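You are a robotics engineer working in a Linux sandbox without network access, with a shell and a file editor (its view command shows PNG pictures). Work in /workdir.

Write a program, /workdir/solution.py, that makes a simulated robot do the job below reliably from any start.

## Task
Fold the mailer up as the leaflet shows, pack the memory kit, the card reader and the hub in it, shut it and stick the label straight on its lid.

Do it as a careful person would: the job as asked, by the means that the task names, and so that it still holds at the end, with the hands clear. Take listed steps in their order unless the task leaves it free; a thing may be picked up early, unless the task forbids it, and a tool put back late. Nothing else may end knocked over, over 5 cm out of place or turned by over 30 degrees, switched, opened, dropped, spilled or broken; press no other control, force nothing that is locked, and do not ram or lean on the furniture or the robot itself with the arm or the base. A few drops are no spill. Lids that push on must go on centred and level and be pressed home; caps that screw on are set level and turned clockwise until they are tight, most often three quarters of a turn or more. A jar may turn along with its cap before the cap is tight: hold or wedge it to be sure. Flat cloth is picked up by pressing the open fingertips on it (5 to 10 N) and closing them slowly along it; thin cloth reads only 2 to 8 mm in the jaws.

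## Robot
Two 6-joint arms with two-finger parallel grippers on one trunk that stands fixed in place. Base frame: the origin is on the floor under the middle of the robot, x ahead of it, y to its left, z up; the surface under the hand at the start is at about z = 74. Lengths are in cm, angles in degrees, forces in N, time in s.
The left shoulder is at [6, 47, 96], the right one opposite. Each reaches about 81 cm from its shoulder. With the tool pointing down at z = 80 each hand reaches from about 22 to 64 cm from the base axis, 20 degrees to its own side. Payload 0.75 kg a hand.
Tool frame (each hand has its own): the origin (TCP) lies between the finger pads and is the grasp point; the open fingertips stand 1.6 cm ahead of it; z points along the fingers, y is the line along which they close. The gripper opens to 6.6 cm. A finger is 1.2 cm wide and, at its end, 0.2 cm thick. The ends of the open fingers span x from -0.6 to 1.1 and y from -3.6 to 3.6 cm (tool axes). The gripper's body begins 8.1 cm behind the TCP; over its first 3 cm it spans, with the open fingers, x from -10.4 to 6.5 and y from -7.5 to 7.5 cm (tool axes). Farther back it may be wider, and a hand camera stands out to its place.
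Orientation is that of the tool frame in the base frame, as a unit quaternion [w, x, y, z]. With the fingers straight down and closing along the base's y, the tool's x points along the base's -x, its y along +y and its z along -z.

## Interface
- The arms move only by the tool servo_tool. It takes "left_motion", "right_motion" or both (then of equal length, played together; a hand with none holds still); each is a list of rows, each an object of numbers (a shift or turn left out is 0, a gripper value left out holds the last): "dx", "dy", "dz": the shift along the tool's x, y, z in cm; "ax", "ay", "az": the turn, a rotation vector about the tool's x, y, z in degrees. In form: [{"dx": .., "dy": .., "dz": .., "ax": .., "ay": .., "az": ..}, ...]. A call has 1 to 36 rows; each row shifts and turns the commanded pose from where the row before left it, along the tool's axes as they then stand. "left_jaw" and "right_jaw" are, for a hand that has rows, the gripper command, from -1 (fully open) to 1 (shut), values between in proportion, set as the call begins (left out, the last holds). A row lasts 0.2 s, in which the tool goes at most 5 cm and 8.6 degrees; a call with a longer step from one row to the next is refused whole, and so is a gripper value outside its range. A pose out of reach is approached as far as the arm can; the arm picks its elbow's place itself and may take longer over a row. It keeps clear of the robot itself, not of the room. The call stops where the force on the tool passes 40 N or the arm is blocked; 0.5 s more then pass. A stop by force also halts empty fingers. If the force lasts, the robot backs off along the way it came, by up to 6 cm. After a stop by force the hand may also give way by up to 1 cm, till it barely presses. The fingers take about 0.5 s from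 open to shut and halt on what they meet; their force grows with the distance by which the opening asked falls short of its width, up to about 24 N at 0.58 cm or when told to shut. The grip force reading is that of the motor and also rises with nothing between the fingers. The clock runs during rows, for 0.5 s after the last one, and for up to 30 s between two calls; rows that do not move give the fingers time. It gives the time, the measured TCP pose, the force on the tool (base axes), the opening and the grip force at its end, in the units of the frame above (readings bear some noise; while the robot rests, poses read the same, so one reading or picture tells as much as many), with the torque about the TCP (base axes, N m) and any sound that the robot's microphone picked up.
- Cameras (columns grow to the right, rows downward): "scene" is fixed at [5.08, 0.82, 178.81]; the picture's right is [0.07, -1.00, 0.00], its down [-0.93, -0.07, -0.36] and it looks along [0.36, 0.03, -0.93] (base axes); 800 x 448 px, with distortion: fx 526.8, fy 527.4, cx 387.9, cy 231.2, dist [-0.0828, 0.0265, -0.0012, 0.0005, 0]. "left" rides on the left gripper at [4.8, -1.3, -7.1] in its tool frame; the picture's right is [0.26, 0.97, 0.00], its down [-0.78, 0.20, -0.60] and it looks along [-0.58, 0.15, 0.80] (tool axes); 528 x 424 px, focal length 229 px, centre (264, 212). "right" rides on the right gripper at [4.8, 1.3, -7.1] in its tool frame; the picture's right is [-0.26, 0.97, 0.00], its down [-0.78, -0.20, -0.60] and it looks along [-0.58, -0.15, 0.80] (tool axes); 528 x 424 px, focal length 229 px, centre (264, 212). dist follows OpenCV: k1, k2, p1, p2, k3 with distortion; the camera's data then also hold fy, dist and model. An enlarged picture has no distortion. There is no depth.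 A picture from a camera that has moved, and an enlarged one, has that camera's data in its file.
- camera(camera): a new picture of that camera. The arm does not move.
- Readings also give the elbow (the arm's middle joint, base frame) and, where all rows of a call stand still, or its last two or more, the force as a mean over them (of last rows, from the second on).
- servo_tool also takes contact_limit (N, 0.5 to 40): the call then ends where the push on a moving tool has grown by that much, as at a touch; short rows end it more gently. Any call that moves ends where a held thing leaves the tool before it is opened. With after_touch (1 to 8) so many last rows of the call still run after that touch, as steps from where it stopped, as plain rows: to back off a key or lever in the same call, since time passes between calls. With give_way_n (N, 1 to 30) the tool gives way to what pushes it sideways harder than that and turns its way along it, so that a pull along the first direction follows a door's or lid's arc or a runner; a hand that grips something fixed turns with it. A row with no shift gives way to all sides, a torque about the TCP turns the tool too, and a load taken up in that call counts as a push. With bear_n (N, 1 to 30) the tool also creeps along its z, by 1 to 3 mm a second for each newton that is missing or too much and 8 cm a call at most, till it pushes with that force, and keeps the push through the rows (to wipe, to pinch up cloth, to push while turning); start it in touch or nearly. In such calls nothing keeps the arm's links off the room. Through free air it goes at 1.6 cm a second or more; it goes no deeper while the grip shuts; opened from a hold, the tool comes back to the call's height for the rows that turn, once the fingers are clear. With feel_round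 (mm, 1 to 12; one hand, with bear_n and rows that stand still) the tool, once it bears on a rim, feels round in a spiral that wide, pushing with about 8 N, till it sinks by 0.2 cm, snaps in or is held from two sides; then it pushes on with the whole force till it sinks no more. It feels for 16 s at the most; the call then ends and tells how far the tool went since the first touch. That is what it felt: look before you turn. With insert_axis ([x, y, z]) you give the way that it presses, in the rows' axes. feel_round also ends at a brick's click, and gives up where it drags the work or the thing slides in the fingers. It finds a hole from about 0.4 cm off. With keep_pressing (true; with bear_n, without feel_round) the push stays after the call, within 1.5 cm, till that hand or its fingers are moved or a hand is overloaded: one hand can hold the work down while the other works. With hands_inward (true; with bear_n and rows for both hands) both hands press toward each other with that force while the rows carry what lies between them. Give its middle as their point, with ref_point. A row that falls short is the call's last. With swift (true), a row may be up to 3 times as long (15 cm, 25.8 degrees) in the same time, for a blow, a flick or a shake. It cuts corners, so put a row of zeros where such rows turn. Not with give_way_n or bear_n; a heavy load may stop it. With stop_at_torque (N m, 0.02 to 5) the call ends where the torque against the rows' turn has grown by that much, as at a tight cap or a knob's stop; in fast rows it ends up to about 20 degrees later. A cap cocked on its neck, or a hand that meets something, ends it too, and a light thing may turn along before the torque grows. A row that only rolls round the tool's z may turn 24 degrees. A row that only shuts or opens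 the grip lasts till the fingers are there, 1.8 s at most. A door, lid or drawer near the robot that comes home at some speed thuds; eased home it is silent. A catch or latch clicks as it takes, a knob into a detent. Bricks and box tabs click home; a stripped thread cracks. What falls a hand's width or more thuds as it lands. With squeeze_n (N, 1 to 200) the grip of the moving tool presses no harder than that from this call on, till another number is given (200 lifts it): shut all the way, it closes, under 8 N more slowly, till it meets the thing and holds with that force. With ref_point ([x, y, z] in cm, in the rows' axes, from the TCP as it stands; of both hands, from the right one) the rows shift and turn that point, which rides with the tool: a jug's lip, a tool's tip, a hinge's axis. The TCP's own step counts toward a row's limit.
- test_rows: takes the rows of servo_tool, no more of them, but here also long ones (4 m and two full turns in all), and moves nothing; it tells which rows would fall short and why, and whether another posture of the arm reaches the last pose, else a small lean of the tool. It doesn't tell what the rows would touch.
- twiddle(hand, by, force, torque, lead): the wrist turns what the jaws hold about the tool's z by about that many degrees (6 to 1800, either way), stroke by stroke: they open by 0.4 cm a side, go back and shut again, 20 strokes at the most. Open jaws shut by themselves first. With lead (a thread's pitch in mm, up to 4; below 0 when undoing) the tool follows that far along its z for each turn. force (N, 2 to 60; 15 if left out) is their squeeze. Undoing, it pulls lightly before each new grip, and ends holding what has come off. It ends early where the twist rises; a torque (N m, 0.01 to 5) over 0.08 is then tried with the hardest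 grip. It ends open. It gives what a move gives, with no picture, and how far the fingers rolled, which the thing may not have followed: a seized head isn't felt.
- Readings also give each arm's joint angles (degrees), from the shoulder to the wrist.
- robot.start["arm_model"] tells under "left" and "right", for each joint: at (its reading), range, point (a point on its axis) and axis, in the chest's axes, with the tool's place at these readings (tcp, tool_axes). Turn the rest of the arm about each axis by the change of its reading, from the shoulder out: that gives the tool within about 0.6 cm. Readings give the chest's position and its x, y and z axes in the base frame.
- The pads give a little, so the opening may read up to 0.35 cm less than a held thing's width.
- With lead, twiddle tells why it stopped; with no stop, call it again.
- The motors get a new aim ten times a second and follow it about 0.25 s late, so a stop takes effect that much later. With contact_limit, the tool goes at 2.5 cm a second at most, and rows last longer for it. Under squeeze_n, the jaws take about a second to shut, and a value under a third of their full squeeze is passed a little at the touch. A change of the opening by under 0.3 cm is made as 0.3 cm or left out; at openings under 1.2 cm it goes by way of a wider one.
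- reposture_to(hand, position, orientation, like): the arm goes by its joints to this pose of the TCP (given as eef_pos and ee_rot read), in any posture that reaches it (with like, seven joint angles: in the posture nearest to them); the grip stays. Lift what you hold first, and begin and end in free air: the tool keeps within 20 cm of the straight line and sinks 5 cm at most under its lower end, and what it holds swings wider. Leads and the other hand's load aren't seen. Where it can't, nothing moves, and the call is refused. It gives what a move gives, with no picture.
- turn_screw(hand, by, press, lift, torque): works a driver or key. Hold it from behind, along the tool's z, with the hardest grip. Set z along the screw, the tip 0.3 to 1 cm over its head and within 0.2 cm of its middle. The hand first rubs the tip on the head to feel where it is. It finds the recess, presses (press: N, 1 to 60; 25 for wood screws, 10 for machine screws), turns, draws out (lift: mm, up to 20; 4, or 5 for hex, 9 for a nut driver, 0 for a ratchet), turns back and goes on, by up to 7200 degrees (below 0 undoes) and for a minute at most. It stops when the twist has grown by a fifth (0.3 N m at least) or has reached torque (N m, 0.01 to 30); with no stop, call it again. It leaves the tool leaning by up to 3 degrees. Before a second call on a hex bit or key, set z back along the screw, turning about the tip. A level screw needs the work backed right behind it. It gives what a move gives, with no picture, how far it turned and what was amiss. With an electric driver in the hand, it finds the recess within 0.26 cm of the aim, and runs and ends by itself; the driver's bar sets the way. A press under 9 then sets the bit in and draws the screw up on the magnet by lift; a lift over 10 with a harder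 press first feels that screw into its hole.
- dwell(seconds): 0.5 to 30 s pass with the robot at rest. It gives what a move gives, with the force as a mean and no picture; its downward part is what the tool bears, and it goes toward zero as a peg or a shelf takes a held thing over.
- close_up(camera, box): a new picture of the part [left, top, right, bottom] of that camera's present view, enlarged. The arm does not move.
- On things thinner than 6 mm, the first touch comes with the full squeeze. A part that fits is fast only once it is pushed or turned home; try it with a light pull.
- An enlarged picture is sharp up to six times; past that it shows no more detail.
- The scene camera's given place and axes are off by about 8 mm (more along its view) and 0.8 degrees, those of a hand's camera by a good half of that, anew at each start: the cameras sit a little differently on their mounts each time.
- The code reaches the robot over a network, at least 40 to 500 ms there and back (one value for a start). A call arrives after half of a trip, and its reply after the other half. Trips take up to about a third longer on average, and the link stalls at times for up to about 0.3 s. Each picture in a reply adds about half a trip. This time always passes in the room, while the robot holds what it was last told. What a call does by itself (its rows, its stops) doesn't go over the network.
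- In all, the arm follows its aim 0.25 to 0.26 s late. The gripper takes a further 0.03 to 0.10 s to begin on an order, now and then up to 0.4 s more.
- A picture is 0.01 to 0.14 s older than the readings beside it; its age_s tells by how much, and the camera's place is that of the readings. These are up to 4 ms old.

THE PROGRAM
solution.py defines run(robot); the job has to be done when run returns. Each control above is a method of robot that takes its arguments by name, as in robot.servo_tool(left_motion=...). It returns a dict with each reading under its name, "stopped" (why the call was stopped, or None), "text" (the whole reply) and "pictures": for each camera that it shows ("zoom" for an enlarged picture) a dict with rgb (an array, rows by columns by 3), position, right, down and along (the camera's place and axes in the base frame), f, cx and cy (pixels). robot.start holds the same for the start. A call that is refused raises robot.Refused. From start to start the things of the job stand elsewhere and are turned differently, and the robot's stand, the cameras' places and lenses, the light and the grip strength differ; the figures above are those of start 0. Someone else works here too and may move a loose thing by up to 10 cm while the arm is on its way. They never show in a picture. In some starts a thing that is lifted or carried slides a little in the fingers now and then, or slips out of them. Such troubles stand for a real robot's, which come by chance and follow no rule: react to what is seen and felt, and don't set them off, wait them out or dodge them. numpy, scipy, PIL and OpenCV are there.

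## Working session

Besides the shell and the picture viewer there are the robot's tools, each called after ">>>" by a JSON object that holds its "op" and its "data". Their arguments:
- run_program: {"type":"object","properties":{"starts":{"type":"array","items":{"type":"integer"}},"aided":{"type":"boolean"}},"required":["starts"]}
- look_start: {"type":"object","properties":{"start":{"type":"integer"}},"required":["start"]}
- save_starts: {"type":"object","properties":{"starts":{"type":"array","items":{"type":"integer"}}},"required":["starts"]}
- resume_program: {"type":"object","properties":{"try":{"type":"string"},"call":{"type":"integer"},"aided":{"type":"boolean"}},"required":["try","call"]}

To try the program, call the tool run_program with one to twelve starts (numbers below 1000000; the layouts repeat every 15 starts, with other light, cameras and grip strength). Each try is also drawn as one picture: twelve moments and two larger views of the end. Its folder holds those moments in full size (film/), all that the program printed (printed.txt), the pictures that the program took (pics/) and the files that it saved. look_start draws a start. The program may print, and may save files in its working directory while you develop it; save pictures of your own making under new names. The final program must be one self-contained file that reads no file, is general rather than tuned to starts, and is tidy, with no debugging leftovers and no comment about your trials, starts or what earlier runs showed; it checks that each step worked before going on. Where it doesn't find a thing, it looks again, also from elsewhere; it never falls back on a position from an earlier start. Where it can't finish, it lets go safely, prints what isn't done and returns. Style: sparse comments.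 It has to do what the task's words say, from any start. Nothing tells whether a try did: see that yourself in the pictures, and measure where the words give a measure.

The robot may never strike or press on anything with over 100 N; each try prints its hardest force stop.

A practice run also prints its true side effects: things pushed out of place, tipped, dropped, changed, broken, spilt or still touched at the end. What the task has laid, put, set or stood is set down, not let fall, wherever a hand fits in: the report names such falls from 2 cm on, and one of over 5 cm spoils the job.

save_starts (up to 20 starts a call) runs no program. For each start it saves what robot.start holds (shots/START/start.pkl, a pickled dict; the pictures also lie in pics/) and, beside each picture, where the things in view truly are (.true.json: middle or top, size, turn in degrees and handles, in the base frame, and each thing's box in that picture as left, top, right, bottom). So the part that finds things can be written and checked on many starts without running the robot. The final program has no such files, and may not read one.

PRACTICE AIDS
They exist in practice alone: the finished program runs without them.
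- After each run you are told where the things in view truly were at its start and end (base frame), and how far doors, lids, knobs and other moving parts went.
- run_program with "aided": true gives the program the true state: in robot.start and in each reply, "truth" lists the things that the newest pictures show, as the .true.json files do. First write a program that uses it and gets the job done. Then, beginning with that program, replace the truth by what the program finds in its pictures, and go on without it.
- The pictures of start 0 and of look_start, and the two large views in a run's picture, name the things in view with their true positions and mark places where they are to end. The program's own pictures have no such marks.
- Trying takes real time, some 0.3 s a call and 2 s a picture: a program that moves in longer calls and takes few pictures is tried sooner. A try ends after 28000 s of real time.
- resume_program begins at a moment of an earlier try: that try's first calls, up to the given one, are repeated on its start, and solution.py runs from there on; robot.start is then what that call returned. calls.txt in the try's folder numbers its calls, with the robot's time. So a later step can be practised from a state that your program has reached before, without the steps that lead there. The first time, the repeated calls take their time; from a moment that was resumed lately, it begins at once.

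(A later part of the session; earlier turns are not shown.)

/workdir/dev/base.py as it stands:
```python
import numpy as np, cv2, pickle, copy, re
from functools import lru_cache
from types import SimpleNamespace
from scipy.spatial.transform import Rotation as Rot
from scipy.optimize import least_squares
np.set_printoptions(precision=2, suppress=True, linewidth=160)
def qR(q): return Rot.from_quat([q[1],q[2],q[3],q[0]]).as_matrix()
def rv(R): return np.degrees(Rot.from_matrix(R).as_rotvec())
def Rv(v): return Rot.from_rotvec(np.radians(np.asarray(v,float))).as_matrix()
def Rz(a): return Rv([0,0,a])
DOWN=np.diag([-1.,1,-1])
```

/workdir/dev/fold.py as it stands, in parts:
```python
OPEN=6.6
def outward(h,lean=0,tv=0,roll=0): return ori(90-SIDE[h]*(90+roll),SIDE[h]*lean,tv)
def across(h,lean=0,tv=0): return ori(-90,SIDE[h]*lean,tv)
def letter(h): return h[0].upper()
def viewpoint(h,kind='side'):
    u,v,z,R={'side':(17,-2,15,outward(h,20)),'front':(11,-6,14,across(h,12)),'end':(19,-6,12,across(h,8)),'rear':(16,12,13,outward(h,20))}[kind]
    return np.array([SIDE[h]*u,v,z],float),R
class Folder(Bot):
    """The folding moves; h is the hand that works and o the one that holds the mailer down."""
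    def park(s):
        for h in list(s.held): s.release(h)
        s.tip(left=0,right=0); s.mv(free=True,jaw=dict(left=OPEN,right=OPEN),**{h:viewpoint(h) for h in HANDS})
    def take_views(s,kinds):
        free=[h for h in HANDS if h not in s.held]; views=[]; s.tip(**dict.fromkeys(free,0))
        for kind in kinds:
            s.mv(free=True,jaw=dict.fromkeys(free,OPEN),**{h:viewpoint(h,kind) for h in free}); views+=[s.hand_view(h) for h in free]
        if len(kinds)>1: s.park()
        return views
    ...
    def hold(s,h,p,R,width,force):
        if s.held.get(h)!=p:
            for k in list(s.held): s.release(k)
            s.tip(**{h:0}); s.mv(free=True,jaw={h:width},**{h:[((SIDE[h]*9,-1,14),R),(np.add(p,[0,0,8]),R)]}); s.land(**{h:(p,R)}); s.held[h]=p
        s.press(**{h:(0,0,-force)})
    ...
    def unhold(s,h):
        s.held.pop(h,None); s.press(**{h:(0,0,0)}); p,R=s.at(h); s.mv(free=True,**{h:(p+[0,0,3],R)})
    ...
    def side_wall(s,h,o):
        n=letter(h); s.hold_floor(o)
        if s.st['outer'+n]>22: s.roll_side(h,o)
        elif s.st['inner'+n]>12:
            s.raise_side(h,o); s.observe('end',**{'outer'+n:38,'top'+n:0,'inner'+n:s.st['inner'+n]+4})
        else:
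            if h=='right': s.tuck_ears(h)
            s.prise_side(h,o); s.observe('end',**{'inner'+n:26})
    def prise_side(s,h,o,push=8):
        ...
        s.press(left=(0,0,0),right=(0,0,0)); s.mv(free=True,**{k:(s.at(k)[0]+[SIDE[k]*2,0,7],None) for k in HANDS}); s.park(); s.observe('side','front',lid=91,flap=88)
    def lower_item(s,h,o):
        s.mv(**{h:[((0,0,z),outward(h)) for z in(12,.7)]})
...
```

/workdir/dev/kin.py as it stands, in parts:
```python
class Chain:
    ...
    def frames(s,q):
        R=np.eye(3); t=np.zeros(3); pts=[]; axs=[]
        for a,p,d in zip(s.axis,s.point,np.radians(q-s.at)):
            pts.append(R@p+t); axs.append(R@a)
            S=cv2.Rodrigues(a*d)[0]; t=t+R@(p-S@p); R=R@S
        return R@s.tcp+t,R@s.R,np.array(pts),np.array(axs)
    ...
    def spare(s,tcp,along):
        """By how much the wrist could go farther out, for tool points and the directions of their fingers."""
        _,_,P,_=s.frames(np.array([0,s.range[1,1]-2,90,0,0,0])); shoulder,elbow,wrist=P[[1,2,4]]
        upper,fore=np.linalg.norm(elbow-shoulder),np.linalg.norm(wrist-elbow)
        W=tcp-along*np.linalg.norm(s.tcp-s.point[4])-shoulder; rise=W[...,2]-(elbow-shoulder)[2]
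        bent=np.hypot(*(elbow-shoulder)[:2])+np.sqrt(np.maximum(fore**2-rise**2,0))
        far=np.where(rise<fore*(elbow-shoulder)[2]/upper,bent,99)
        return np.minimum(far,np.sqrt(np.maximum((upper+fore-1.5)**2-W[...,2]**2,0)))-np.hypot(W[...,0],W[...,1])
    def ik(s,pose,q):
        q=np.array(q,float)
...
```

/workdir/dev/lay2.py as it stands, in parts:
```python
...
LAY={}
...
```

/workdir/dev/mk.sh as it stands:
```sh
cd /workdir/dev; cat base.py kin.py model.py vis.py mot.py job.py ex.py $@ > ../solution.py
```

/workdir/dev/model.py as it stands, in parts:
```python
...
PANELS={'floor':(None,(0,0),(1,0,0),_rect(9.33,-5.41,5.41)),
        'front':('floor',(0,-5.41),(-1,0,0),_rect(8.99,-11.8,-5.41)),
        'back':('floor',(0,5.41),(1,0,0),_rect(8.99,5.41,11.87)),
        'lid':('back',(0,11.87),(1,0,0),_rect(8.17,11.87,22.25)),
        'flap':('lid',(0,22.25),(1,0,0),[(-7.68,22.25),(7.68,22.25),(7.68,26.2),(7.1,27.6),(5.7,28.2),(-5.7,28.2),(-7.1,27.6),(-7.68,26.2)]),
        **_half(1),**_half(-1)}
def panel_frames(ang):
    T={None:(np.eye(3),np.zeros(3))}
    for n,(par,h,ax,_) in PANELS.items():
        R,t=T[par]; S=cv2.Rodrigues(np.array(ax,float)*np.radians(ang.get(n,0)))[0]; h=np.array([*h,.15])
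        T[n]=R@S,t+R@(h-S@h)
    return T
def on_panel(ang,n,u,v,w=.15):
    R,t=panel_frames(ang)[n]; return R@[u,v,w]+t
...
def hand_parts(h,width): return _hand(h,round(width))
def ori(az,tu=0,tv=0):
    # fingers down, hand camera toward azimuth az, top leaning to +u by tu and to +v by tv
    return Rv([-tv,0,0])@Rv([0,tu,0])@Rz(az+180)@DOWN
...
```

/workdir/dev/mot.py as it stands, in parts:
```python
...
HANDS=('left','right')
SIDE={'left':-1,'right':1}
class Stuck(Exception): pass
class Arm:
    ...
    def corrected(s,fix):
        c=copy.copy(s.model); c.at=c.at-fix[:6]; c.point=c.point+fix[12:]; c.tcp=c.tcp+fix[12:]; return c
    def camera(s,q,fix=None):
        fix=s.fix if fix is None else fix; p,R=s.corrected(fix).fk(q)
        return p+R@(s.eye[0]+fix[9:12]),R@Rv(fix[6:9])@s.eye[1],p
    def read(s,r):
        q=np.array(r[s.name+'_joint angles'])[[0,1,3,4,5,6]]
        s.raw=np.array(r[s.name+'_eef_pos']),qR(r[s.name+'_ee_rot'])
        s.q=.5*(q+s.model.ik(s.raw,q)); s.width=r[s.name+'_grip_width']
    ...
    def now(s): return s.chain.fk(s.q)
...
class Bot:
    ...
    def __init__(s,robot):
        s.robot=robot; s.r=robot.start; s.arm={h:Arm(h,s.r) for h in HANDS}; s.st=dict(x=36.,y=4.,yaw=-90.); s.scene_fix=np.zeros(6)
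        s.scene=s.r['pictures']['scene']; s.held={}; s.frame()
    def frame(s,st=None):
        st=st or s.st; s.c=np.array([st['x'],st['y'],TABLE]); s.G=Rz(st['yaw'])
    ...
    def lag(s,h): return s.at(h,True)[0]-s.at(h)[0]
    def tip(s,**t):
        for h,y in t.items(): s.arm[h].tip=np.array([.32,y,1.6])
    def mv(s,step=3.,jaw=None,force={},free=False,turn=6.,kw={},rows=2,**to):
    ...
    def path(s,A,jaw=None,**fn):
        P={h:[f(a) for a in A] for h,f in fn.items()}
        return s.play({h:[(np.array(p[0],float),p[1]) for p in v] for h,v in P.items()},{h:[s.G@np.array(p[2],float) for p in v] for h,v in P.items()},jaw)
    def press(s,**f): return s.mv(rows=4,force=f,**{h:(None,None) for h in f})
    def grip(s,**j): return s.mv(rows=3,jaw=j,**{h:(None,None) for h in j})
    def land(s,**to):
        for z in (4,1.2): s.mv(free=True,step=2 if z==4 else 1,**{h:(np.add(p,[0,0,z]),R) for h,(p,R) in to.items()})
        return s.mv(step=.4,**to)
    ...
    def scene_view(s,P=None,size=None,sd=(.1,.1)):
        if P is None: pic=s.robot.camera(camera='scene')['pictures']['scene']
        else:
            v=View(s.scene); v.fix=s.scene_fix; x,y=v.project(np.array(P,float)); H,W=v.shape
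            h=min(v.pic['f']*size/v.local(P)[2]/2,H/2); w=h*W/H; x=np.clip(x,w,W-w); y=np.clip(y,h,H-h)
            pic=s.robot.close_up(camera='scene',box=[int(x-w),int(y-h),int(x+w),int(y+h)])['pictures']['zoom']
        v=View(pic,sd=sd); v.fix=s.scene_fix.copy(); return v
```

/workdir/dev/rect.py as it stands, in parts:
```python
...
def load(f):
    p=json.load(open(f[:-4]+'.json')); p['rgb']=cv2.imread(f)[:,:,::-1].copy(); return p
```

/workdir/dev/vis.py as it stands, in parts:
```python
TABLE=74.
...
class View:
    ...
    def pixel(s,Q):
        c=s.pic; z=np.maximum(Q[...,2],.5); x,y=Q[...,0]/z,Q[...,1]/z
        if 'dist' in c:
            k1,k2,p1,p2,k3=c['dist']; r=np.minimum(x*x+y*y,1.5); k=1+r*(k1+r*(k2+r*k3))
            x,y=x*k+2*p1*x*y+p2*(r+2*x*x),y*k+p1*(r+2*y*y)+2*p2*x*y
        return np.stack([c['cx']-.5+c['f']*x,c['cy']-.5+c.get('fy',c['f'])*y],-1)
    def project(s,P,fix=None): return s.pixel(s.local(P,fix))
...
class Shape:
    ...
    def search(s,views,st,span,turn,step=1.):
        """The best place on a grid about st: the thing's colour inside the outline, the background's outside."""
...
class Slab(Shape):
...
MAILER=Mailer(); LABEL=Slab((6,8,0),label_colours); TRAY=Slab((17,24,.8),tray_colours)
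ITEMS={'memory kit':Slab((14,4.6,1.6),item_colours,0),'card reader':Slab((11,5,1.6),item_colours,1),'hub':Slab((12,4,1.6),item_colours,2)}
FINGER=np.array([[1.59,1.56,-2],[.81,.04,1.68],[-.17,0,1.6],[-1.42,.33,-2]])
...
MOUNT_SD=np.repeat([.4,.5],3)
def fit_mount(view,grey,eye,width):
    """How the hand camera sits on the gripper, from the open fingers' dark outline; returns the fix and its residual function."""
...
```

```bash
cd /workdir/dev; python - <<'E'
s=open('fold.py').read()
s=s.replace("elif s.st['inner'+n]>12:","elif s.st['inner'+n]>6:")
s=s.replace("**{'outer'+n:38,'top'+n:0,'inner'+n:s.st['inner'+n]+4}","**{'outer'+n:34,'top'+n:-3,'inner'+n:s.st['inner'+n]+4}")
s=s.replace("s.observe('end',**{'inner'+n:26})","s.observe('end',**{'inner'+n:13})")
s=s[:s.index("    def lower_item")]
s+='''    def item_path(s,h,o,spot=(0,0,.7),R=None):
        """The way in over the side wall, ahead of the lid's wing, and down to just above the spot."""
        R=outward(h) if R is None else R; u,v,z=spot
        return s.mv(step=1.5,**{h:[((SIDE[h]*18,-4,9),R),((u,v-3.5,9),R),((u,v,9),R),((u,v,z+1),R)]})
    def lay_label(s,h,o,p=LABEL_SPOT+LABEL_GRIP,R=LABEL_TOOL):
        """Rolls the label down from its free end, pins it with the other hand, draws the fingers out and rubs it on."""
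        s.tip(left=0,right=0); Q=outward(o,25); c=LABEL_SPOT
        s.mv(step=.5,**{h:(p+[-.4,0,2.6],R)}); s.mv(step=.2,**{h:[(p+[-.3,0,1.6],R),(p+[0,0,.6],R)]})
        s.mv(free=True,jaw={o:3},**{o:(c+[-2,1.5,5],Q)}); s.land(**{o:(c+[-2,1.5,0],Q)}); s.press(**{o:(0,0,-8)})
        s.carrying=False; p=p+[0,0,1.1]; s.mv(rows=5,jaw={h:1.3},**{h:(p,R)}); s.mv(step=.4,**{h:(p-R[:,2]*6,R)})
        s.mv(free=True,**{h:[(p+[8,0,5],R),((18,-2,16),across(h,30))]})
        for u,w in((0,2),(0,6.4),(2.2,6.4),(2.2,2),(-2.2,6.4),(-2.2,2)):
            s.mv(step=1,force={o:(0,0,0)},**{o:(s.at(o)[0]+[0,0,1.5],None)}); s.mv(rows=3,jaw={o:w},**{o:(c+[u,0,1.5],Q)})
            s.mv(step=.4,force={o:(0,0,-8)},**{o:(c+[u,0,0],Q)}); s.press(**{o:(0,0,-8)})
        s.unhold(o); s.park()
'''
s=s.replace("class Folder(Bot):","LABEL_SPOT=np.array([1,0,6.65]); LABEL_GRIP=np.array([1.6,-3.1,0]); LABEL_TOOL=Rz(-10)@across('right',70)\nclass Folder(Bot):")
open('fold.py','w').write(s)
s=open('base.py').read()
s=s.replace("from functools import lru_cache","from functools import lru_cache, partial")
open('base.py','w').write(s)
s=open('mot.py').read()
s=s.replace("s.st=dict(x=36.,y=4.,yaw=-90.)","s.st=dict(x=36.,y=4.,yaw=-90.,**dict.fromkeys(HINGES,0.))")
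open('mot.py','w').write(s)
s=open('model.py').read()
s=s.replace("def panel_frames","HINGES=list(PANELS)[1:]\ndef panel_frames")
open('model.py','w').write(s)
E
cat > place.py <<'E'
PLATFORM=(dict(x=-1,y=0,yaw=0),(20,200),9.3)
PLACES=np.array([(x,y) for x in np.arange(31,42.1) for y in np.arange(-16,20.1)]); TURNS=np.arange(-102,-77,4.)
MOVE_COST=1.
def box_distance(P,box):
    pose,half,top=box; d=np.abs((P[...,:2]-[pose['x'],pose['y']])@Rz(pose['yaw'])[:2,:2])-half
    a,b,c=d[...,0],d[...,1],P[...,2]-top
    return (np.sqrt(np.maximum(a,0)**2+np.maximum(b,0)**2+np.maximum(c,0)**2)+np.minimum(np.maximum(np.maximum(a,b),c),0)).min(-1)
def placed(P,xy,yaw): return P@Rz(yaw).T+np.c_[xy,np.zeros(len(xy))][:,None]
def card_points(st):
    T=panel_frames(st); frames=[T[n] for n in PANELS]
    return np.array([frames[int(i)][0]@[u,v,.15]+frames[int(i)][1] for i,u,v in MAILER.edges[::2,:3]])
def penalty(margin,yaw): return np.maximum(1.5-margin,0)**2+(np.maximum(np.abs(yaw+90)-4,0)/12)**4+np.abs(yaw+90)/200
class Rehearsal(Folder):
    """Goes through a step without the robot, to learn how much room and reach it takes."""
    clicks=2
    def __init__(s,st,step,hands):
        s.st=dict(st); s.hands=hands; s.G=np.eye(3); s.held={}; s.now={h:viewpoint(h) for h in HANDS}; s.poses={h:[(*s.now[h],OPEN)] for h in HANDS}
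        s.arm={h:SimpleNamespace(tip=np.array([.32,0,1.6]),force=np.zeros(3),width=OPEN) for h in HANDS}; s.card=card_points(st)
        for _ in range(3):
            step.rehearsed(s,*hands)
            if step.move!=step.rehearsed or step.done(s.st): break
        P=np.vstack([hand_parts(h,w)@R.T+p for h in HANDS for p,R,w in s.poses[h][::2]]); P=P[(P[:,2]<12.5)&(np.hypot(P[:,0]/1.4,P[:,1])>8)]
        s.swept=P[np.unique(np.round(P/.8),axis=0,return_index=True)[1]]
    def at(s,h,real=False): return s.now[h][0]+s.now[h][1]@s.arm[h].tip,s.now[h][1]
    def play(s,paths,forces,jaw=None,free=False,**kw):
        for h,v in paths.items():
            a=s.arm[h]; a.width=(jaw or {}).get(h,a.width); s.poses[h]+=[(p-R@a.tip,R,a.width) for p,R in v]; s.now[h]=s.poses[h][-1][:2]
    def feel(s,h,p,R): s.land(**{h:(np.r_[p[:2],0],R)})
    def pinch(s,h): return True
    def bear_down(s,h,arc,angle,goal): s.path([goal],**{h:arc})
    def observe(s,*kinds,**expected):
        s.take_views(kinds); s.st.update(expected)
    def hand_view(s,h): return None
    def margin(s,job,xy,yaw):
        """The least clearance or spare reach, in cm, with the mailer at each of the places xy."""
        out=[job.card_margin(s.card,xy,yaw)+.8]
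        if len(s.swept):
            P=placed(s.swept,xy,yaw); out+=[box_distance(P,PLATFORM)+.7]+[box_distance(P,b) for b in job.obstacles()]
        for h,poses in s.poses.items():
            tcp=placed(np.array([q[0] for q in poses[::2]]),xy,yaw)+[0,0,TABLE]; along=np.array([q[1][:,2] for q in poses[::2]])@Rz(yaw).T
            out.append(job.arm[h].model.spare(tcp,along).min(-1)+.5)
        return np.min(out,0)
E
cat > job.py <<'E'
BASE=dict(x=0,y=0,yaw=0)
LABEL_HEIGHT=7.5
def shown(fit,share=.5): return fit['hits']>30 and fit['share']>share
def nearest_turn(yaw,to): return to+(yaw-to+90)%180-90
class Job(Folder):
    tray=label=None
    def clear_view(s):
        s.tip(left=0,right=0); s.frame(dict(x=34,y=4,yaw=-90))
        s.mv(free=True,jaw=dict(left=OPEN,right=OPEN),**{h:((SIDE[h]*30,-3,27),outward(h,15,0,45)) for h in HANDS}); s.frame()
    def find_blank(s):
        for _ in range(3):
            s.clear_view(); scene=s.scene_view(sd=(.8,.8)); st=MAILER.search([scene],dict(x=37,y=3,yaw=-90),22,60)
            st,fit=MAILER.fit([scene],st,dict(x=5,y=5,yaw=10),(10,6,4,3))
            if shown(fit,.3): return st
        raise Stuck('the mailer is not to be seen')
    def calibrate(s):
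        """Both hands look at the flat blank from all round; that gives its place and the errors of their joints and cameras."""
        st=s.find_blank(); centre=np.array([st['x'],st['y'],TABLE])+Rz(st['yaw'])@[0,7,0]; before=s.scene_view(centre,48,(.8,.8))
        s.frame(dict(x=35,y=st['y']*.6,yaw=-90)); views={h:[] for h in HANDS}; fingers={}
        for u,v,z,lean,tv,roll in((16,-2,20,5,0,0),(15,-4,14,10,-15,60),(14,-2,11,30,-15,95),(13,4,10.5,30,0,10),(15,9,13,25,10,-45),(17,9,16,5,-5,-70),(17,2,10.5,-5,0,-15),(16,-2,14,20,-10,35)):
            s.mv(free=True,**{h:((SIDE[h]*u,v,z),outward(h,lean,tv,roll)) for h in HANDS})
            for h in HANDS: views[h].append(s.hand_view(h))
        after=s.scene_view(centre,48,(.8,.8))
        for v in(before,after): _,fit=MAILER.fit([v],st,{},(12,8,5,3))
        if not shown(fit,.2) or np.abs(before.project(centre)-after.project(centre)).max()>4: return False
        for h,a in s.arm.items():
            grey=np.percentile([v.im[...,1] for v in views[h]],75,axis=0).astype(np.float32)
            a.fix[6:12],fingers[h]=fit_mount(views[h][0],grey,a.eye,a.width)
        x=np.r_[st['x'],st['y'],st['yaw'],s.arm['left'].fix,s.arm['right'].fix]; x0=np.r_[x[:3],np.zeros(30)]
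        sd=np.r_[3,3,3,np.tile(np.r_[.7,.7,.7,3,3,3,MOUNT_SD,.3,.3,.3],2)]
        def residual(x):
            out=[(x-x0)/sd]+[2*fingers[h](x[9+15*k:15+15*k]) for k,h in enumerate(HANDS)]; G=Rz(x[2])
            for k,v,p,px,n,noise in edges:
                c,R,_=s.arm[HANDS[k]].camera(v.q,x[3+15*k:18+15*k]); out.append(((v.pixel((p@G.T+[x[0],x[1],TABLE]-c)@R)-px)*n).sum(1)/noise/2)
            return np.concatenate(out)
        for wide in(True,False,False):
            edges=[]
            for k,h in enumerate(HANDS):
                for v in views[h]:
                    v.pos0,v.R0,v.pivot=s.arm[h].camera(v.q); v.fix[:]=0; v.sd=np.repeat((4,2) if wide else (1,.5),3)
                    _,fit=MAILER.fit([v],st,{},(40,30,24,16,10,6,4,3) if wide else (16,10,6,4,3))
                    if shown(fit,.35) and fit['rms']<1.3: edges.append((k,v,*fit['found'][0][1:]))
            x=least_squares(residual,x,loss='soft_l1',x_scale=sd,max_nfev=15).x; st=dict(zip(('x','y','yaw'),x))
            for k,h in enumerate(HANDS): s.arm[h].fix=x[3+15*k:18+15*k].copy()
        if min(sum(e[0]==k for e in edges) for k in(0,1))<5: return False
        for a in s.arm.values(): a.chain=a.corrected(a.fix)
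        MAILER.fit([before],st,{},(30,20,12,8,5,3)); s.scene_fix=before.fix; s.st.update(st); s.frame()
        return True
    def overlook(s,h,spots):
        s.tip(**{h:0}); s.frame(BASE); views=[]
        for x,y in spots:
            s.mv(free=True,jaw={h:OPEN},**{h:((x,y,26),ori(180,12))}); views.append(s.hand_view(h,(.5,.2)))
        s.frame(); return views
    def locate(s,slab,views,z,xs,ys):
        pose,score=slab.locate(views,z,xs,ys)
        pose,fit=slab.fit(views,pose,dict(x=1,y=1,yaw=5),(10,6,4,3))
        return pose if score>.3 else None
    def find_item(s,name):
        for spots in([(32,38),(46,44)],[(32,56),(32,22),(44,26)],[(34,6),(50,56)]):
            pose=s.locate(ITEMS[name],s.overlook('left',spots),TABLE+.3,(20,70),(-10,68))
            if pose: return pose
        raise Stuck(f'the {name} is not to be seen')
    def find_label(s):
        for spot in((30,-32),(38,-40),(36,-22)):
            views=s.overlook('right',[spot]); views.append(s.scene_view(sd=(.3,.2)))
            pose=s.locate(LABEL,views,TABLE+LABEL_HEIGHT,(24,58),(-52,-14))
            if pose: return {**pose,'yaw':nearest_turn(pose['yaw'],-90)}
        raise Stuck('the label is not to be seen')
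    def survey(s):
        views=s.overlook('left',[(32,38),(46,44)]); s.items={n:s.locate(slab,views,TABLE+.4,(22,68),(10,68)) for n,slab in ITEMS.items()}
        s.items={n:pose or s.find_item(n) for n,pose in s.items.items()}; s.label=s.find_label()
        x,y=np.median([(p['x'],p['y']) for p in s.items.values()],axis=0)
        s.tray=TRAY.fit(views,dict(x=x,y=y,z=TABLE,yaw=s.items['card reader']['yaw']),dict(x=1,y=1,yaw=3),(16,10,6,4))[0]
        s.park()
    def obstacles(s):
        x,y=Rz(s.label['yaw'])[:2,1]*4.2
        return [(s.tray,TRAY.half,2),({**s.label,'x':s.label['x']+x,'y':s.label['y']+y},(6,5.9),LABEL_HEIGHT)]
    def card_margin(s,card,xy,yaw): return np.min([box_distance(placed(card,xy,yaw),b) for b in s.obstacles()],0)
    def observe(s,*kinds,**expected):
        views=s.take_views(kinds); views.append(s.scene_view(s.c+s.G@[0,5,3],44))
        s.st=s.estimate(views,expected); s.frame()
    def estimate(s,views,expected):
        sd={'x':1,'y':1,'yaw':3,**{k:15 if k in expected else 4 for k in HINGES}}
        return MAILER.fit(views,{**s.st,**expected},sd)[0]
    def drag(s,route):
        """Slides the flat blank under two fingertips."""
        half=Rz((route[-1]['yaw']-s.st['yaw'])/2); spot={h:half@[SIDE[h]*11.5,0,.3] for h in HANDS}; s.tip(left=0,right=0)
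        def touch(st,z=0): return {h:(Rz(st['yaw'])@spot[h]+[st['x'],st['y'],z],Rz(-90)@outward(h,20,5)) for h in HANDS}
        s.frame(BASE); s.mv(free=True,jaw=dict(left=0,right=0),**touch(s.st,8)); s.land(**touch(s.st)); s.press(left=(0,0,-7),right=(0,0,-7))
        for goal in route:
            d={h:touch(goal)[h][0]-s.at(h)[0] for h in HANDS}
            s.mv(step=.8,force={h:3*d[h]/max(np.linalg.norm(d[h]),1)+[0,0,-7] for h in HANDS},**touch(goal))
        s.press(left=(0,0,0),right=(0,0,0)); s.mv(step=1.5,**touch(route[-1],3))
    def carry(s,route):
        """Slides the mailer by its front wall."""
        h='left' if s.st['y']+route[-1]['y']>0 else 'right'; R=outward(h,15); p=on_panel(s.st,'front',SIDE[h]*3.5,-10.3); s.tip(**{h:0})
        s.mv(free=True,jaw={h:4.5},**{h:(p+[0,-1,9],R)}); s.land(**{h:(p,R)})
        if s.pinch(h):
            for goal in route: s.frame(goal); s.mv(step=1,**{h:(p,R)})
        s.grip(**{h:3.5}); s.mv(free=True,**{h:(p+[0,0,8],R)})
    def route(s,goal):
        """The straight way to the goal, or one with a corner where that keeps the mailer off the tray and the feeder."""
        card=card_points(s.st); a,b=(np.array([p['x'],p['y']]) for p in(s.st,goal)); vias=np.vstack([(a+b)/2,PLACES]); yaws=[s.st['yaw'],(s.st['yaw']+goal['yaw'])/2,goal['yaw']]
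        clear=np.min([s.card_margin(card,p+(vias-p)*t,yaw+(yaws[1]-yaw)*t) for p,yaw in((a,yaws[0]),(b,yaws[2])) for t in(.33,.67,1)],0)
        x,y=vias[np.argmax(np.minimum(clear,.5)-.05*(np.linalg.norm(vias-a,axis=1)+np.linalg.norm(vias-b,axis=1)))]
        return [dict(x=x,y=y,yaw=yaws[1]),goal]
    def plan(s):
        """For each step and place of the mailer, what it costs to do that step there and the later ones after it."""
        st=s.st; later=np.zeros((len(TURNS),len(PLACES))); s.ways={}; s.costs={}
        for step in STEPS: s.ways[step.name]=[Rehearsal(st,step,hands) for hands in step.hands]; st=s.ways[step.name][0].st
        for step in reversed(STEPS):
            cost=later+[penalty(np.max([w.margin(s,PLACES,yaw) for w in s.ways[step.name]],0),yaw) for yaw in TURNS]
            s.costs[step.name]=cost,later; later=np.minimum(cost,cost.min()+MOVE_COST)
    def position(s,step):
        """Moves the mailer if the step needs that, and tells which hand is to work and which to hold."""
        cost,later=s.costs[step.name]
        for attempt in range(4):
            xy=np.array([[s.st['x'],s.st['y']]]); yaw=s.st['yaw']; far=np.linalg.norm(PLACES-xy,axis=1); turn=np.abs(TURNS-yaw)
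            margin,hands=max((w.margin(s,xy,yaw)[0],w.hands) for w in s.ways[step.name])
            if attempt==3 or penalty(margin,yaw)+later[turn.argmin(),far.argmin()]<cost.min()+MOVE_COST: return hands
            i,j=np.unravel_index(np.argmin(cost+.005*far),cost.shape); goal=dict(x=PLACES[j,0],y=PLACES[j,1],yaw=TURNS[i])
            s.park(); (s.carry if s.st['front']>50 else s.drag)(s.route(goal)); s.st.update(goal); s.frame(); s.observe('side')
    def sight_item(s,name,h):
        """Brings the open hand over the item, looking at it on the way down; returns the hand's orientation."""
        slab=ITEMS[name]; R=ori(0)
        for _ in range(4):
            pose={**s.items[name],'yaw':nearest_turn(s.items[name]['yaw'],150)}
            for back,height in((6,14),(2,5.5)):
                s.frame(pose); s.mv(free=True,jaw={h:OPEN},**{h:((back,0,height),R)}); view=s.hand_view(h,(.1,.05))
                pose,fit=slab.fit([view],pose,dict(x=1.5,y=1.5,yaw=6,z=.15),(20,12,8,5,3))
                if not shown(fit,.45): break
            else:
                s.items[name]=pose; s.frame(pose); return R
            s.items[name]=s.find_item(name)
        raise Stuck(f'the {name} does not stay in sight')
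    def pick(s,name,h):
        s.tip(**{h:0}); R=s.sight_item(name,h); p=np.array([0,0,s.items[name]['z']-TABLE+.4]); width=2*ITEMS[name].half[1]
        s.mv(step=1,free=True,**{h:(p+[0,0,2],R)}); s.mv(step=.4,**{h:(p,R)})
        if s.lag(h)[2]<.6: s.mv(rows=8,jaw={h:0},kw=dict(squeeze_n=10),**{h:(p,R)})
        s.carrying=-.7<s.arm[h].width-width<.3
        if not s.carrying: s.grip(**{h:OPEN})
        s.mv(step=1,**{h:(p+[0,0,4],R)}); return s.holds(name,h)
    def holds(s,name,h):
        s.carrying=s.carrying and s.arm[h].width>2*ITEMS[name].half[1]-1; return s.carrying
    def in_hand(s,name,h):
        """Where the middle of the held item's foot lies from the fingertips."""
        p,R=s.at(h,True); c=s.c+s.G@p; x=s.G@R[:,0]; pose=dict(x=c[0],y=c[1],z=c[2]-.4,yaw=np.degrees(np.arctan2(x[1],x[0])))
        pose,fit=ITEMS[name].fit([s.hand_view(h,(.1,.05))],pose,dict(x=1,y=1,z=.3,yaw=2,pitch=6),(20,12,8,5,3))
        return s.G.T@([pose[k] for k in'xyz']-c) if shown(fit,.3) else np.array([0,0,-.4])
    def set_down(s,h,p,R):
        s.mv(step=.4,**{h:(p+[0,0,.4],R)})
        for z in(0,-.3,-.6,-.9):
            s.mv(step=.15,force={h:(0,0,-2)},**{h:(p+[0,0,z],R)})
            if s.lag(h)[2]>.15: break
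        p=s.at(h,True)[0]; s.mv(force={h:(0,0,0)},**{h:(p,R)}); s.carrying=False
        s.mv(rows=5,jaw={h:min(s.arm[h].width+1.2,OPEN)},kw=dict(squeeze_n=200),**{h:(p,R)}); s.mv(step=1,**{h:((*p[:2],9),R)})
    def pack(s,h,o,name,u):
        spot=np.array([u,.2,.3+1.6*len(s.packed)]); R=outward(h); s.park()
        if s.pick(name,h):
            s.frame(); s.mv(step=2,**{h:((SIDE[h]*22,-4,6),R)})
            if s.holds(name,h): s.item_path(h,o,spot-s.in_hand(name,h)+[0,0,1.5])
            if s.holds(name,h): s.set_down(h,spot-s.in_hand(name,h),R); s.packed.append(name)
        s.frame(); s.mv(free=True,**{h:[((0,-3.5,10),R),((SIDE[h]*12,-4,14),R)]}); s.observe('side')
    def stick_label(s,h,o):
        s.label=s.find_label(); s.frame(s.label); s.tip(**{h:0}); R=LABEL_TOOL; p=LABEL_GRIP+[0,0,LABEL_HEIGHT]; back=R[:,2]*[1,1,0]
        s.mv(free=True,jaw={h:2.6},**{h:[((0,-3,20),across(h,20)),(p-back*3+[0,0,8],R),(p-back*4.5+[0,-1,0],R)]})
        s.mv(step=.5,**{h:(p,R)}); s.grip(**{h:1.3}); s.grip(**{h:0}); s.carrying=True
        s.mv(step=.4,**{h:[(p+[0,v,z],R) for v,z in((0,1),(.5,3),(1,5),(1,8))]})
        s.frame(); p=LABEL_SPOT+LABEL_GRIP; s.mv(free=True,step=2,**{h:(p+[0,0,5.5],R),o:((-2,0,17),outward(o,15))})
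        c=s.c+s.G@(LABEL_SPOT+[0,0,4.8]); guess=dict(x=c[0],y=c[1],z=c[2],yaw=s.st['yaw'],pitch=-25)
        pose,fit=LABEL.fit([s.hand_view(o)],guess,dict(x=1,y=1,z=.5,yaw=6,pitch=8,roll=5),(30,20,12,8,5,3))
        s.lay_label(h,o,p,R); s.labelled=True
    def work(s):
        s.packed=[]; s.labelled=False; s.todo=list(STEPS)
        if not any(s.calibrate() for _ in range(3)): raise Stuck('the hands do not see the mailer well enough')
        s.survey(); s.plan(); s.observe('side')
        s.carry_on()
    def carry_on(s):
        while s.todo:
            step=s.todo[0]
            for _ in range(step.tries):
                step.move(s,*s.position(step))
                if step.done(s): break
            else: raise Stuck(f'{step.name} did not work')
            s.todo.pop(0)
        s.park()
E
cat > steps.py <<'E'
class Step:
    def __init__(s,name,move,hands,done,tries=4,rehearsed=None):
        s.name=name; s.move=move; s.hands=hands; s.done=done; s.tries=tries; s.rehearsed=rehearsed or move
def folded(**limits): return lambda job:all(job.st[k]>v for k,v in limits.items())
BY={'left':HANDS,'right':HANDS[::-1]}
STEPS=[Step('raising the front wall',Folder.front_wall,[BY['left']],folded(front=60),7),
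       Step('raising the back wall',Folder.back_wall,list(BY.values()),folded(back=60),7),
       *[Step(f'folding the {h} {wall} ear in',partial(Folder.fold_ear,wall=wall),[BY[h]],folded(**{'ear'+letter(wall)+letter(h):70})) for h in HANDS[::-1] for wall in('front','back')],
       *[Step(f'rolling the {h} side wall over',Folder.side_wall,[BY[h]],folded(**{'outer'+letter(h):80,'inner'+letter(h):70}),8) for h in HANDS],
       *[Step(f'locking the {h} side wall',Folder.lock_side,[BY[h]],folded(**{'outer'+letter(h):80})) for h in HANDS[::-1]],
       *[Step(f'folding the {h} wing',Folder.fold_wing,[BY[h]],folded(**{'wing'+letter(h):75})) for h in HANDS[::-1]],
       Step('folding the flap',Folder.fold_flap,[BY['left']],folded(flap=50)),
       *[Step(f'packing the {name}',partial(Job.pack,name=name,u=u),[BY['left']],lambda job,name=name:name in job.packed,6,Folder.item_path) for name,u in zip(ITEMS,(0,-1,-.7))],
       Step('shutting the lid',Folder.shut,[BY['left']],folded(lid=84)),
       Step('sticking the label on',Job.stick_label,[BY['right']],lambda job:job.labelled,2,Folder.lay_label)]
E
sed -i 's/step.done(s.st)/step.done(s)/' place.py
echo 'cd /workdir/dev; cat base.py kin.py model.py vis.py mot.py fold.py place.py job.py steps.py ex.py $@ > ../solution.py' > mk.sh
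cat > load.py <<'E'
import sys,glob,time
for f in ('base','kin','model','vis','mot','fold','place','job','steps'): exec(compile(open(f'/workdir/dev/{f}.py').read(),f,'exec'))
exec(open('/workdir/dev/lay2.py').read())
E
cat > tplan.py <<'E'
exec(open('/workdir/dev/load.py').read())
ST=pickle.load(open('/workdir/shots/3/start.pkl','rb'))
pose=lambda t:dict(x=t['centre'][0],y=t['centre'][1],yaw=t['yaw'])
class P(Job):
    def park(s): pass
    def observe(s,*a,**k): pass
    def drag(s,r): s.out+=' >(%d,%d,%d)'%tuple(r[-1].values())+('v' if np.hypot(r[0]['x']*2-r[1]['x']-s.st['x'],r[0]['y']*2-r[1]['y']-s.st['y'])>1 else '')
    carry=drag
for k in map(int,sys.argv[1:]):
    j=P(SimpleNamespace(start=ST)); j.st.update(pose(LAY[k]['mailer'])); j.tray=pose(LAY[k]['order tray']); j.label=pose(LAY[k]['label']); j.out=''
    t=time.time(); j.plan(); t=time.time()-t
    for step in STEPS:
        hands=j.position(step); w=[w for w in j.ways[step.name] if w.hands==hands][0]
        j.out+=' %s%s:%.1f'%(''.join(x[0] for x in step.name.split()[2:]),'' if len(step.hands)==1 else hands[0][0].upper(),w.margin(j,np.array([[j.st['x'],j.st['y']]]),j.st['yaw'])[0])
        j.st.update({k:w.st[k] for k in HINGES})
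    print(k,'%.0fs'%t,j.out)
E
python tplan.py 3
```

```text
3 11s  >(38,8,-82) fw:0.8 bwL:1.2 >(37,5,-90) rfei:3.6 rbei:5.1 lfei:1.6 lbei:1.6 lswo:1.6 rswo:0.7 rsw:10.8 lsw:11.0 rw:4.4 lw:3.3 f:3.3 mk:6.5 cr:6.5 h:6.5 l:4.7 lo:6.5
```

```bash
cd /workdir/dev; ls -la job.py steps.py place.py load.py tplan.py; cat mk.sh; (python tplan.py 0 1 2 4 5 6 7 > /tmp/p1.txt 2>&1 &  python tplan.py 8 9 10 11 12 13 14 > /tmp/p2.txt 2>&1; wait); cat /tmp/p1.txt /tmp/p2.txt
```

```text
-rw-r--r-- 1 agent agent 12749 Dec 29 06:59 job.py
-rw-r--r-- 1 agent agent   197 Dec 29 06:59 load.py
-rw-r--r-- 1 agent agent  2805 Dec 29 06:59 place.py
-rw-r--r-- 1 agent agent  1504 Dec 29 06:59 steps.py
-rw-r--r-- 1 agent agent  1002 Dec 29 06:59 tplan.py
cd /workdir/dev; cat base.py kin.py model.py vis.py mot.py fold.py place.py job.py steps.py ex.py $@ > ../solution.py
0 11s  >(38,-9,-98) fw:1.8 bwR:1.6 >(35,1,-90) rfei:1.6 rbei:7.0 lfei:1.6 lbei:6.1 lswo:5.3 rswo:4.6 rsw:9.4 lsw:9.4 rw:5.0 lw:7.6 f:1.7 mk:4.3 cr:4.3 h:4.3 l:6.5 lo:6.1
1 11s  >(38,-8,-98) fw:1.6 bwR:1.2 >(35,3,-90) rfei:1.6 rbei:1.5 lfei:1.6 lbei:4.3 lswo:2.2 rswo:2.7 rsw:8.4 lsw:9.4 rw:2.7 lw:6.1 f:3.2 mk:6.0 cr:6.0 h:6.0 l:6.9 lo:6.1
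2 11s  >(38,-6,-102) fw:1.6 bwR:1.6 >(35,5,-90) rfei:1.6 rbei:4.3 lfei:1.6 lbei:2.6 lswo:1.5 rswo:1.4 rsw:9.4 lsw:8.5 rw:5.6 lw:4.3 f:4.7 mk:7.6 cr:7.6 h:7.6 l:7.5 lo:6.1
4 10s  >(38,8,-82) fw:0.8 bwL:1.2 rfei:3.4 rbei:1.1 >(35,6,-90) lfei:1.6 lbei:1.8 lswo:1.8 rswo:1.5 rsw:6.3 lsw:9.4 rw:2.2 lw:3.4 f:5.4 mk:8.3 cr:8.3 h:8.3 l:5.9 lo:6.1
5 10s  >(38,8,-82) fw:0.8 bwL:1.2 >(35,6,-90) rfei:1.6 rbei:1.4 lfei:1.6 lbei:1.8 lswo:1.8 rswo:4.3 rsw:7.7 lsw:9.4 rw:2.4 lw:3.4 f:5.4 mk:8.3 cr:8.3 h:8.3 l:6.7 lo:6.1
6 10s  >(38,8,-82) fw:0.8 bwL:1.2 rfei:1.9 >(33,7,-98) rbei:2.3 lfei:1.9 lbei:1.9 lswo:1.9 rswo:1.9 rsw:5.3 lsw:9.9 rw:3.0 lw:3.3 f:5.3 mk:6.9 cr:6.9 h:6.9 l:3.7 lo:2.5
7 9s  >(38,8,-82) fw:0.8 bwL:1.2 rfei:1.8 >(32,8,-98) rbei:1.7 lfei:1.5 lbei:1.5 lswo:1.5 rswo:3.1 rsw:4.4 lsw:8.9 rw:2.7 lw:2.8 f:4.4 mk:6.0 cr:6.0 h:6.0 l:3.1 lo:1.5
8 11s  >(38,-9,-98) fw:1.8 bwR:1.6 >(35,1,-90)v rfei:1.6 rbei:3.8 lfei:1.6 lbei:2.0 lswo:3.8 rswo:3.3 rsw:9.0 lsw:8.1 rw:5.5 lw:7.1 f:1.7 mk:4.3 cr:4.3 h:4.3 l:6.5 lo:6.1
9 11s  >(38,-6,-102)v fw:1.6 bwR:1.6 >(35,3,-90) rfei:1.6 rbei:4.1 lfei:1.6 lbei:4.3 lswo:4.3 rswo:1.6 rsw:9.4 lsw:9.4 rw:3.5 lw:6.1 f:3.2 mk:6.0 cr:6.0 h:6.0 l:7.5 lo:6.1
10 10s  >(38,-10,-98) fw:1.8 bwR:2.1 >(34,-7,-86) rfei:1.4 rbei:1.4 >(35,-11,-90) lfei:1.6 lbei:3.5 lswo:2.1 >(31,-2,-90) rswo:5.2 rsw:5.7 lsw:5.3 rw:3.7 lw:3.7 f:1.8 mk:3.7 cr:3.7 h:3.7 l:3.9 lo:2.7
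11 10s  >(38,-9,-98) fw:1.8 bwR:1.6 >(35,1,-90) rfei:1.6 rbei:4.4 lfei:1.6 lbei:6.1 lswo:6.1 rswo:5.4 rsw:9.4 lsw:9.4 rw:3.4 lw:7.7 f:1.7 mk:4.3 cr:4.3 h:4.3 l:6.5 lo:6.1
12 10s  >(38,-8,-98)v fw:1.8 bwR:1.2 >(35,1,-90) rfei:1.6 rbei:2.5 lfei:1.6 lbei:6.1 lswo:6.1 rswo:4.9 rsw:9.4 lsw:9.4 rw:3.0 lw:7.7 f:1.7 mk:4.3 cr:4.3 h:4.3 l:6.5 lo:6.1
13 10s  >(38,8,-82) fw:0.8 bwL:1.2 rfei:3.2 rbei:1.5 >(33,7,-94) lfei:1.1 lbei:1.9 lswo:1.9 rswo:1.1 rsw:6.4 lsw:8.7 rw:2.3 lw:3.4 f:6.4 mk:6.9 cr:6.9 h:6.9 l:4.6 lo:3.7
14 9s  >(38,-8,-98) fw:1.5 bwR:1.2 >(37,4,-90) rfei:3.6 rbei:2.1 lfei:2.4 lbei:2.4 lswo:2.4 rswo:2.0 rsw:9.3 lsw:11.0 rw:3.0 lw:4.2 f:2.6 mk:5.7 cr:5.7 h:5.7 l:6.7 lo:7.1
```

```bash
cd /workdir/dev
sed -i 's/^MOVE_COST=1./MOVE_COST=.5/; s/np.maximum(1.5-margin,0)\*\*2+/np.maximum(2.5-margin,0)**2\/2+/' place.py
cat > dry.py <<'E'
# dry run of the whole job: perfect tracking through the real IK; reports reach and clearances
exec(open('/workdir/dev/load.py').read())
from scipy.spatial import cKDTree
ST=pickle.load(open('/workdir/shots/3/start.pkl','rb'))
pose=lambda t:dict(x=t['centre'][0],y=t['centre'][1],z=t['centre'][2]-t.get('size',[0,0,0])[2]/2,yaw=t['yaw'])
class Dry(Job):
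    clicks=2
    def play(s,paths,forces,jaw=None,free=False,**kw):
        f=sys._getframe()
        while f.f_code.co_filename=='mot' or f.f_code.co_name in('play','feel'): f=f.f_back
        o=s.out.setdefault('%s:%d'%(f.f_code.co_name,f.f_lineno),{}); s.rows+=len(next(iter(paths.values())))+3.5
        def note(k,v): o[k]=min(o.get(k,99),v)
        for h,w in (jaw or {}).items(): s.arm[h].width=w
        for i in range(len(next(iter(paths.values())))):
            for h,v in paths.items():
                a=s.arm[h]; p,R=v[i]; q0=a.aim; t=(s.c+s.G@(p-R@a.tip),s.G@R); a.step(t,forces[h][i]); a.q=a.aim.copy()
                e=np.linalg.norm(a.pose()[0]-t[0])
                if e>.1: note('short'+h[0],-e)
                m=np.minimum(a.aim-a.chain.range[:,0],a.chain.range[:,1]-a.aim); note(f'lim{h[0]}{m.argmin()}',m.min()-3)
                if np.abs(a.aim-q0).max()>25: note('jump'+h[0],-np.abs(a.aim-q0).max())
            if i%2: continue
            W={}
            for h,a in s.arm.items():
                p,R=a.pose(); W[h]=hand_parts(h,a.width)[::2]@R.T+p-[0,0,TABLE]
                if h in paths:
                    note('plat'+h[0],box_distance(W[h],PLATFORM))
                    if s.tray and 'label' not in f.f_code.co_name: note('feed'+h[0],box_distance(W[h],s.obstacles()[1])+.5)
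            note('hands',cKDTree(W['left']).query(W['right'])[0].min())
    def hand_view(s,*a,**k): pass
    scene_view=hand_view
    def feel(s,h,p,R): s.land(**{h:(np.r_[p[:2],0],R)})
    def pinch(s,h): s.grip(**{h:0}); return True
    def bear_down(s,h,arc,angle,goal): s.path([goal],**{h:arc})
    def estimate(s,views,expected): return {**s.st,**expected}
    def locate(s,slab,*a): return pose(s.L['label']) if slab is LABEL else pose(s.L[[n for n in ITEMS if ITEMS[n] is slab][0]])
    def holds(s,name,h): return True
    def calibrate(s): s.clear_view(); return True
    def route(s,goal): s.moves+=' (%d,%d,%d)'%tuple(goal.values()); return super().route(goal)
Slab.fit=lambda s,views,st,*a:(pose(j.L['order tray']) if s is TRAY else st,dict(hits=99,share=1))
for k in map(int,sys.argv[1:]):
    j=Dry(SimpleNamespace(start=ST)); j.L=LAY[k]; j.out={}; j.rows=0; j.moves=''; m=pose(LAY[k]['mailer']); m.pop('z'); j.st.update(m); j.work()
    print(k,'%ds'%(j.rows*.2),j.moves,'\n   ','; '.join(k+' '+' '.join('%s %.1f'%(n,v) for n,v in o.items() if v<1.2) for k,o in j.out.items() if min(o.values())<1.2))
E
(python dry.py 0 1 2 3 4 5 6 7 > /tmp/p1.txt 2>&1 &  python dry.py 8 9 10 11 12 13 14 > /tmp/p2.txt 2>&1; wait); cat /tmp/p1.txt /tmp/p2.txt | cut -c1-700
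```

```text
0 932s  (40,5,-90) (33,8,-90) (36,4,-90) 
    raise_side:136 hands 0.6; brace:141 jumpr -30.8; fold_wing:181 hands 0.5; fold_wing:182 hands 0.8
1 946s  (40,6,-90) (35,6,-82) (35,3,-94) 
    bear_down:33 jumpl -27.4; raise_side:136 hands 0.6; brace:141 jumpr -46.7; fold_wing:181 hands 0.5; fold_wing:182 hands 0.8
2 945s  (40,0,-90) (34,4,-82) (34,4,-94) 
    bear_down:33 jumpl -35.2; raise_side:136 hands 0.6; brace:141 jumpr -51.6; fold_wing:181 hands 0.5; fold_wing:182 hands 0.8
3 948s  (40,6,-90) (34,10,-90) (36,4,-90) (31,9,-90) 
    raise_side:136 hands 0.6; brace:141 jumpr -30.8; fold_wing:181 hands 0.5; fold_wing:182 hands 0.8
4 947s  (39,9,-94) (35,11,-86) (35,5,-94) 
    raise_side:136 hands 0.6; brace:141 jumpr -43.5; fold_wing:181 hands 0.5; fold_wing:182 hands 0.8; stick_label:166 jumpr -28.6
5 935s  (40,6,-90) (36,10,-86) (36,4,-90) 
    raise_side:136 hands 0.6; brace:141 jumpr -30.8; fold_wing:181 hands 0.5; fold_wing:182 hands 0.8
6 947s  (40,6,-90) (36,10,-86) (36,4,-90) (31,9,-94) 
    raise_side:136 hands 0.6; brace:141 jumpr -30.8; fold_wing:181 hands 0.5; fold_wing:182 hands 0.8; stick_label:166 platr 1.0; lay_label:220 jumpr -27.8
7 950s  (39,7,-94) (35,11,-86) (33,6,-98) (32,8,-90) 
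    prise_side:121 jumpr -25.3; raise_side:136 hands 0.6; brace:141 jumpr -141.4; fold_wing:181 hands 0.5; fold_wing:182 hands 0.8
8 921s  (38,-10,-98) (36,2,-90) 
    front_wall:49 platl 1.1; raise_side:136 hands 0.6; brace:141 jumpr -30.0; fold_wing:181 hands 0.5; fold_wing:182 hands 0.8
9 959s  (40,2,-90) (35,8,-86) (35,5,-94) 
    raise_side:136 hands 0.6; brace:141 jumpr -43.5; fold_wing:181 hands 0.5; fold_wing:182 hands 0.8
10 947s  (38,-10,-98) (33,-7,-82) (33,-12,-98) (31,-1,-90) 
    front_wall:49 platl 1.1; raise_side:136 hands 0.6; brace:141 jumpr -43.3; brace:142 limr5 0.4; brace:143 limr5 0.6; roll_side:168 limr5 1.0; fold_wing:181 hands 0.5; fold_wing:182 hands 0.8
11 934s  (40,-1,-90) (32,-6,-90) (36,3,-90) 
    raise_side:136 hands 0.6; brace:141 jumpr -30.6; fold_wing:181 hands 0.5; fold_wing:182 hands 0.8
12 932s  (40,6,-90) (34,10,-90) (36,4,-90) 
    raise_side:136 hands 0.6; brace:141 jumpr -30.8; fold_wing:181 hands 0.5; fold_wing:182 hands 0.8
13 952s  (39,7,-90) (35,11,-86) (33,6,-98) (32,8,-90) 
    park:13 shortr -3.0; take_views:17 shortr -3.0; drag:89 limr1 -1.0 shortr -1.3; prise_side:121 jumpr -25.3; raise_side:136 hands 0.6; brace:141 jumpr -141.4; fold_wing:181 hands 0.5; fold_wing:182 hands 0.8
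14 947s  (40,0,-90) (35,8,-86) (36,4,-90) 
    raise_side:136 hands 0.6; brace:141 jumpr -30.8; fold_wing:181 hands 0.5; fold_wing:182 hands 0.8
```

```bash
cd /workdir/dev; python - <<'E'
s=open('kin.py').read()
s=s.replace('''        """By how much the wrist could go farther out, for tool points and the directions of their fingers."""''','''        """How far, in cm, tool points with the directions of their fingers are from full reach and from a straight wrist."""''')
s=s.replace('''        return np.minimum(far,np.sqrt(np.maximum((upper+fore-1.5)**2-W[...,2]**2,0)))-np.hypot(W[...,0],W[...,1])
''','''        out,d=np.hypot(W[...,0],W[...,1]),np.linalg.norm(W,axis=-1)
        slope=np.arctan2(W[...,2],out)-np.arccos(np.clip((fore**2+d**2-upper**2)/(2*fore*d),-1,1))
        bend=np.degrees(np.arccos(np.cos(slope)*(W*along)[...,:2].sum(-1)/out+np.sin(slope)*along[...,2]))
        return np.minimum(np.minimum(far,np.sqrt(np.maximum((upper+fore-1.5)**2-W[...,2]**2,0)))-out,(bend-6)/4)
''')
open('kin.py','w').write(s)
s=open('job.py').read()
s=s.replace("Rz(-90)@outward(h,20,5)","Rz(-90)@outward(h,30,4)")
open('job.py','w').write(s)
E
(python dry.py 0 1 2 3 4 5 6 7 > /tmp/p1.txt 2>&1 &  python dry.py 8 9 10 11 12 13 14 > /tmp/p2.txt 2>&1; wait); cat /tmp/p1.txt /tmp/p2.txt | sed 's/raise_side:136 hands 0.6;//; s/fold_wing:181 hands 0.5; fold_wing:182 hands 0.8//' | cut -c1-700
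```

```text
0 932s  (40,5,-90) (33,8,-90) (36,4,-90) 
     brace:141 jumpr -30.8; 
1 930s  (40,6,-90) (35,5,-82) (36,3,-90) 
    bear_down:33 jumpl -29.5;  brace:141 jumpr -30.6; 
2 945s  (40,0,-90) (32,-6,-90) (37,-1,-90) (34,6,-90) 
     brace:141 jumpr -26.7; 
3 947s  (40,6,-90) (34,10,-90) (37,4,-90) (31,9,-90) 
     brace:141 jumpr -28.7; 
4 963s  (39,9,-94) (35,11,-86) (37,4,-90) (33,7,-90) 
     brace:141 jumpr -28.7; ; stick_label:166 jumpr -28.6
5 935s  (40,6,-90) (36,10,-86) (37,4,-90) 
     brace:141 jumpr -28.7; 
6 947s  (40,6,-90) (36,10,-86) (37,4,-90) (31,9,-94) 
     brace:141 jumpr -28.7; ; stick_label:166 platr 1.0; lay_label:220 jumpr -27.8
7 951s  (39,7,-94) (35,11,-86) (36,5,-90) (32,8,-94) 
     brace:141 jumpr -30.7; ; lay_label:220 jumpr -25.8
8 921s  (38,-10,-98) (36,2,-90) 
    front_wall:49 platl 1.1;  brace:141 jumpr -30.0; 
9 958s  (40,2,-90) (32,6,-90) (37,3,-90) (34,3,-90) 
     brace:141 jumpr -28.5; 
10 947s  (38,-10,-98) (33,-7,-82) (35,-12,-94) (31,-1,-90) 
    front_wall:49 platl 1.1;  brace:141 jumpr -29.1; 
11 933s  (40,-1,-90) (32,-6,-90) (37,4,-90) 
    carry:100 hands 0.9;  brace:141 jumpr -28.7; 
12 932s  (40,6,-90) (34,10,-90) (37,4,-90) 
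     brace:141 jumpr -28.7; 
13 952s  (39,7,-90) (35,11,-86) (36,5,-90) (32,8,-94) 
    park:13 shortr -3.0; take_views:17 shortr -3.0;  brace:141 jumpr -30.7; ; lay_label:220 jumpr -25.8
14 947s  (40,0,-90) (35,8,-86) (36,4,-90) 
     brace:141 jumpr -30.8; 
```

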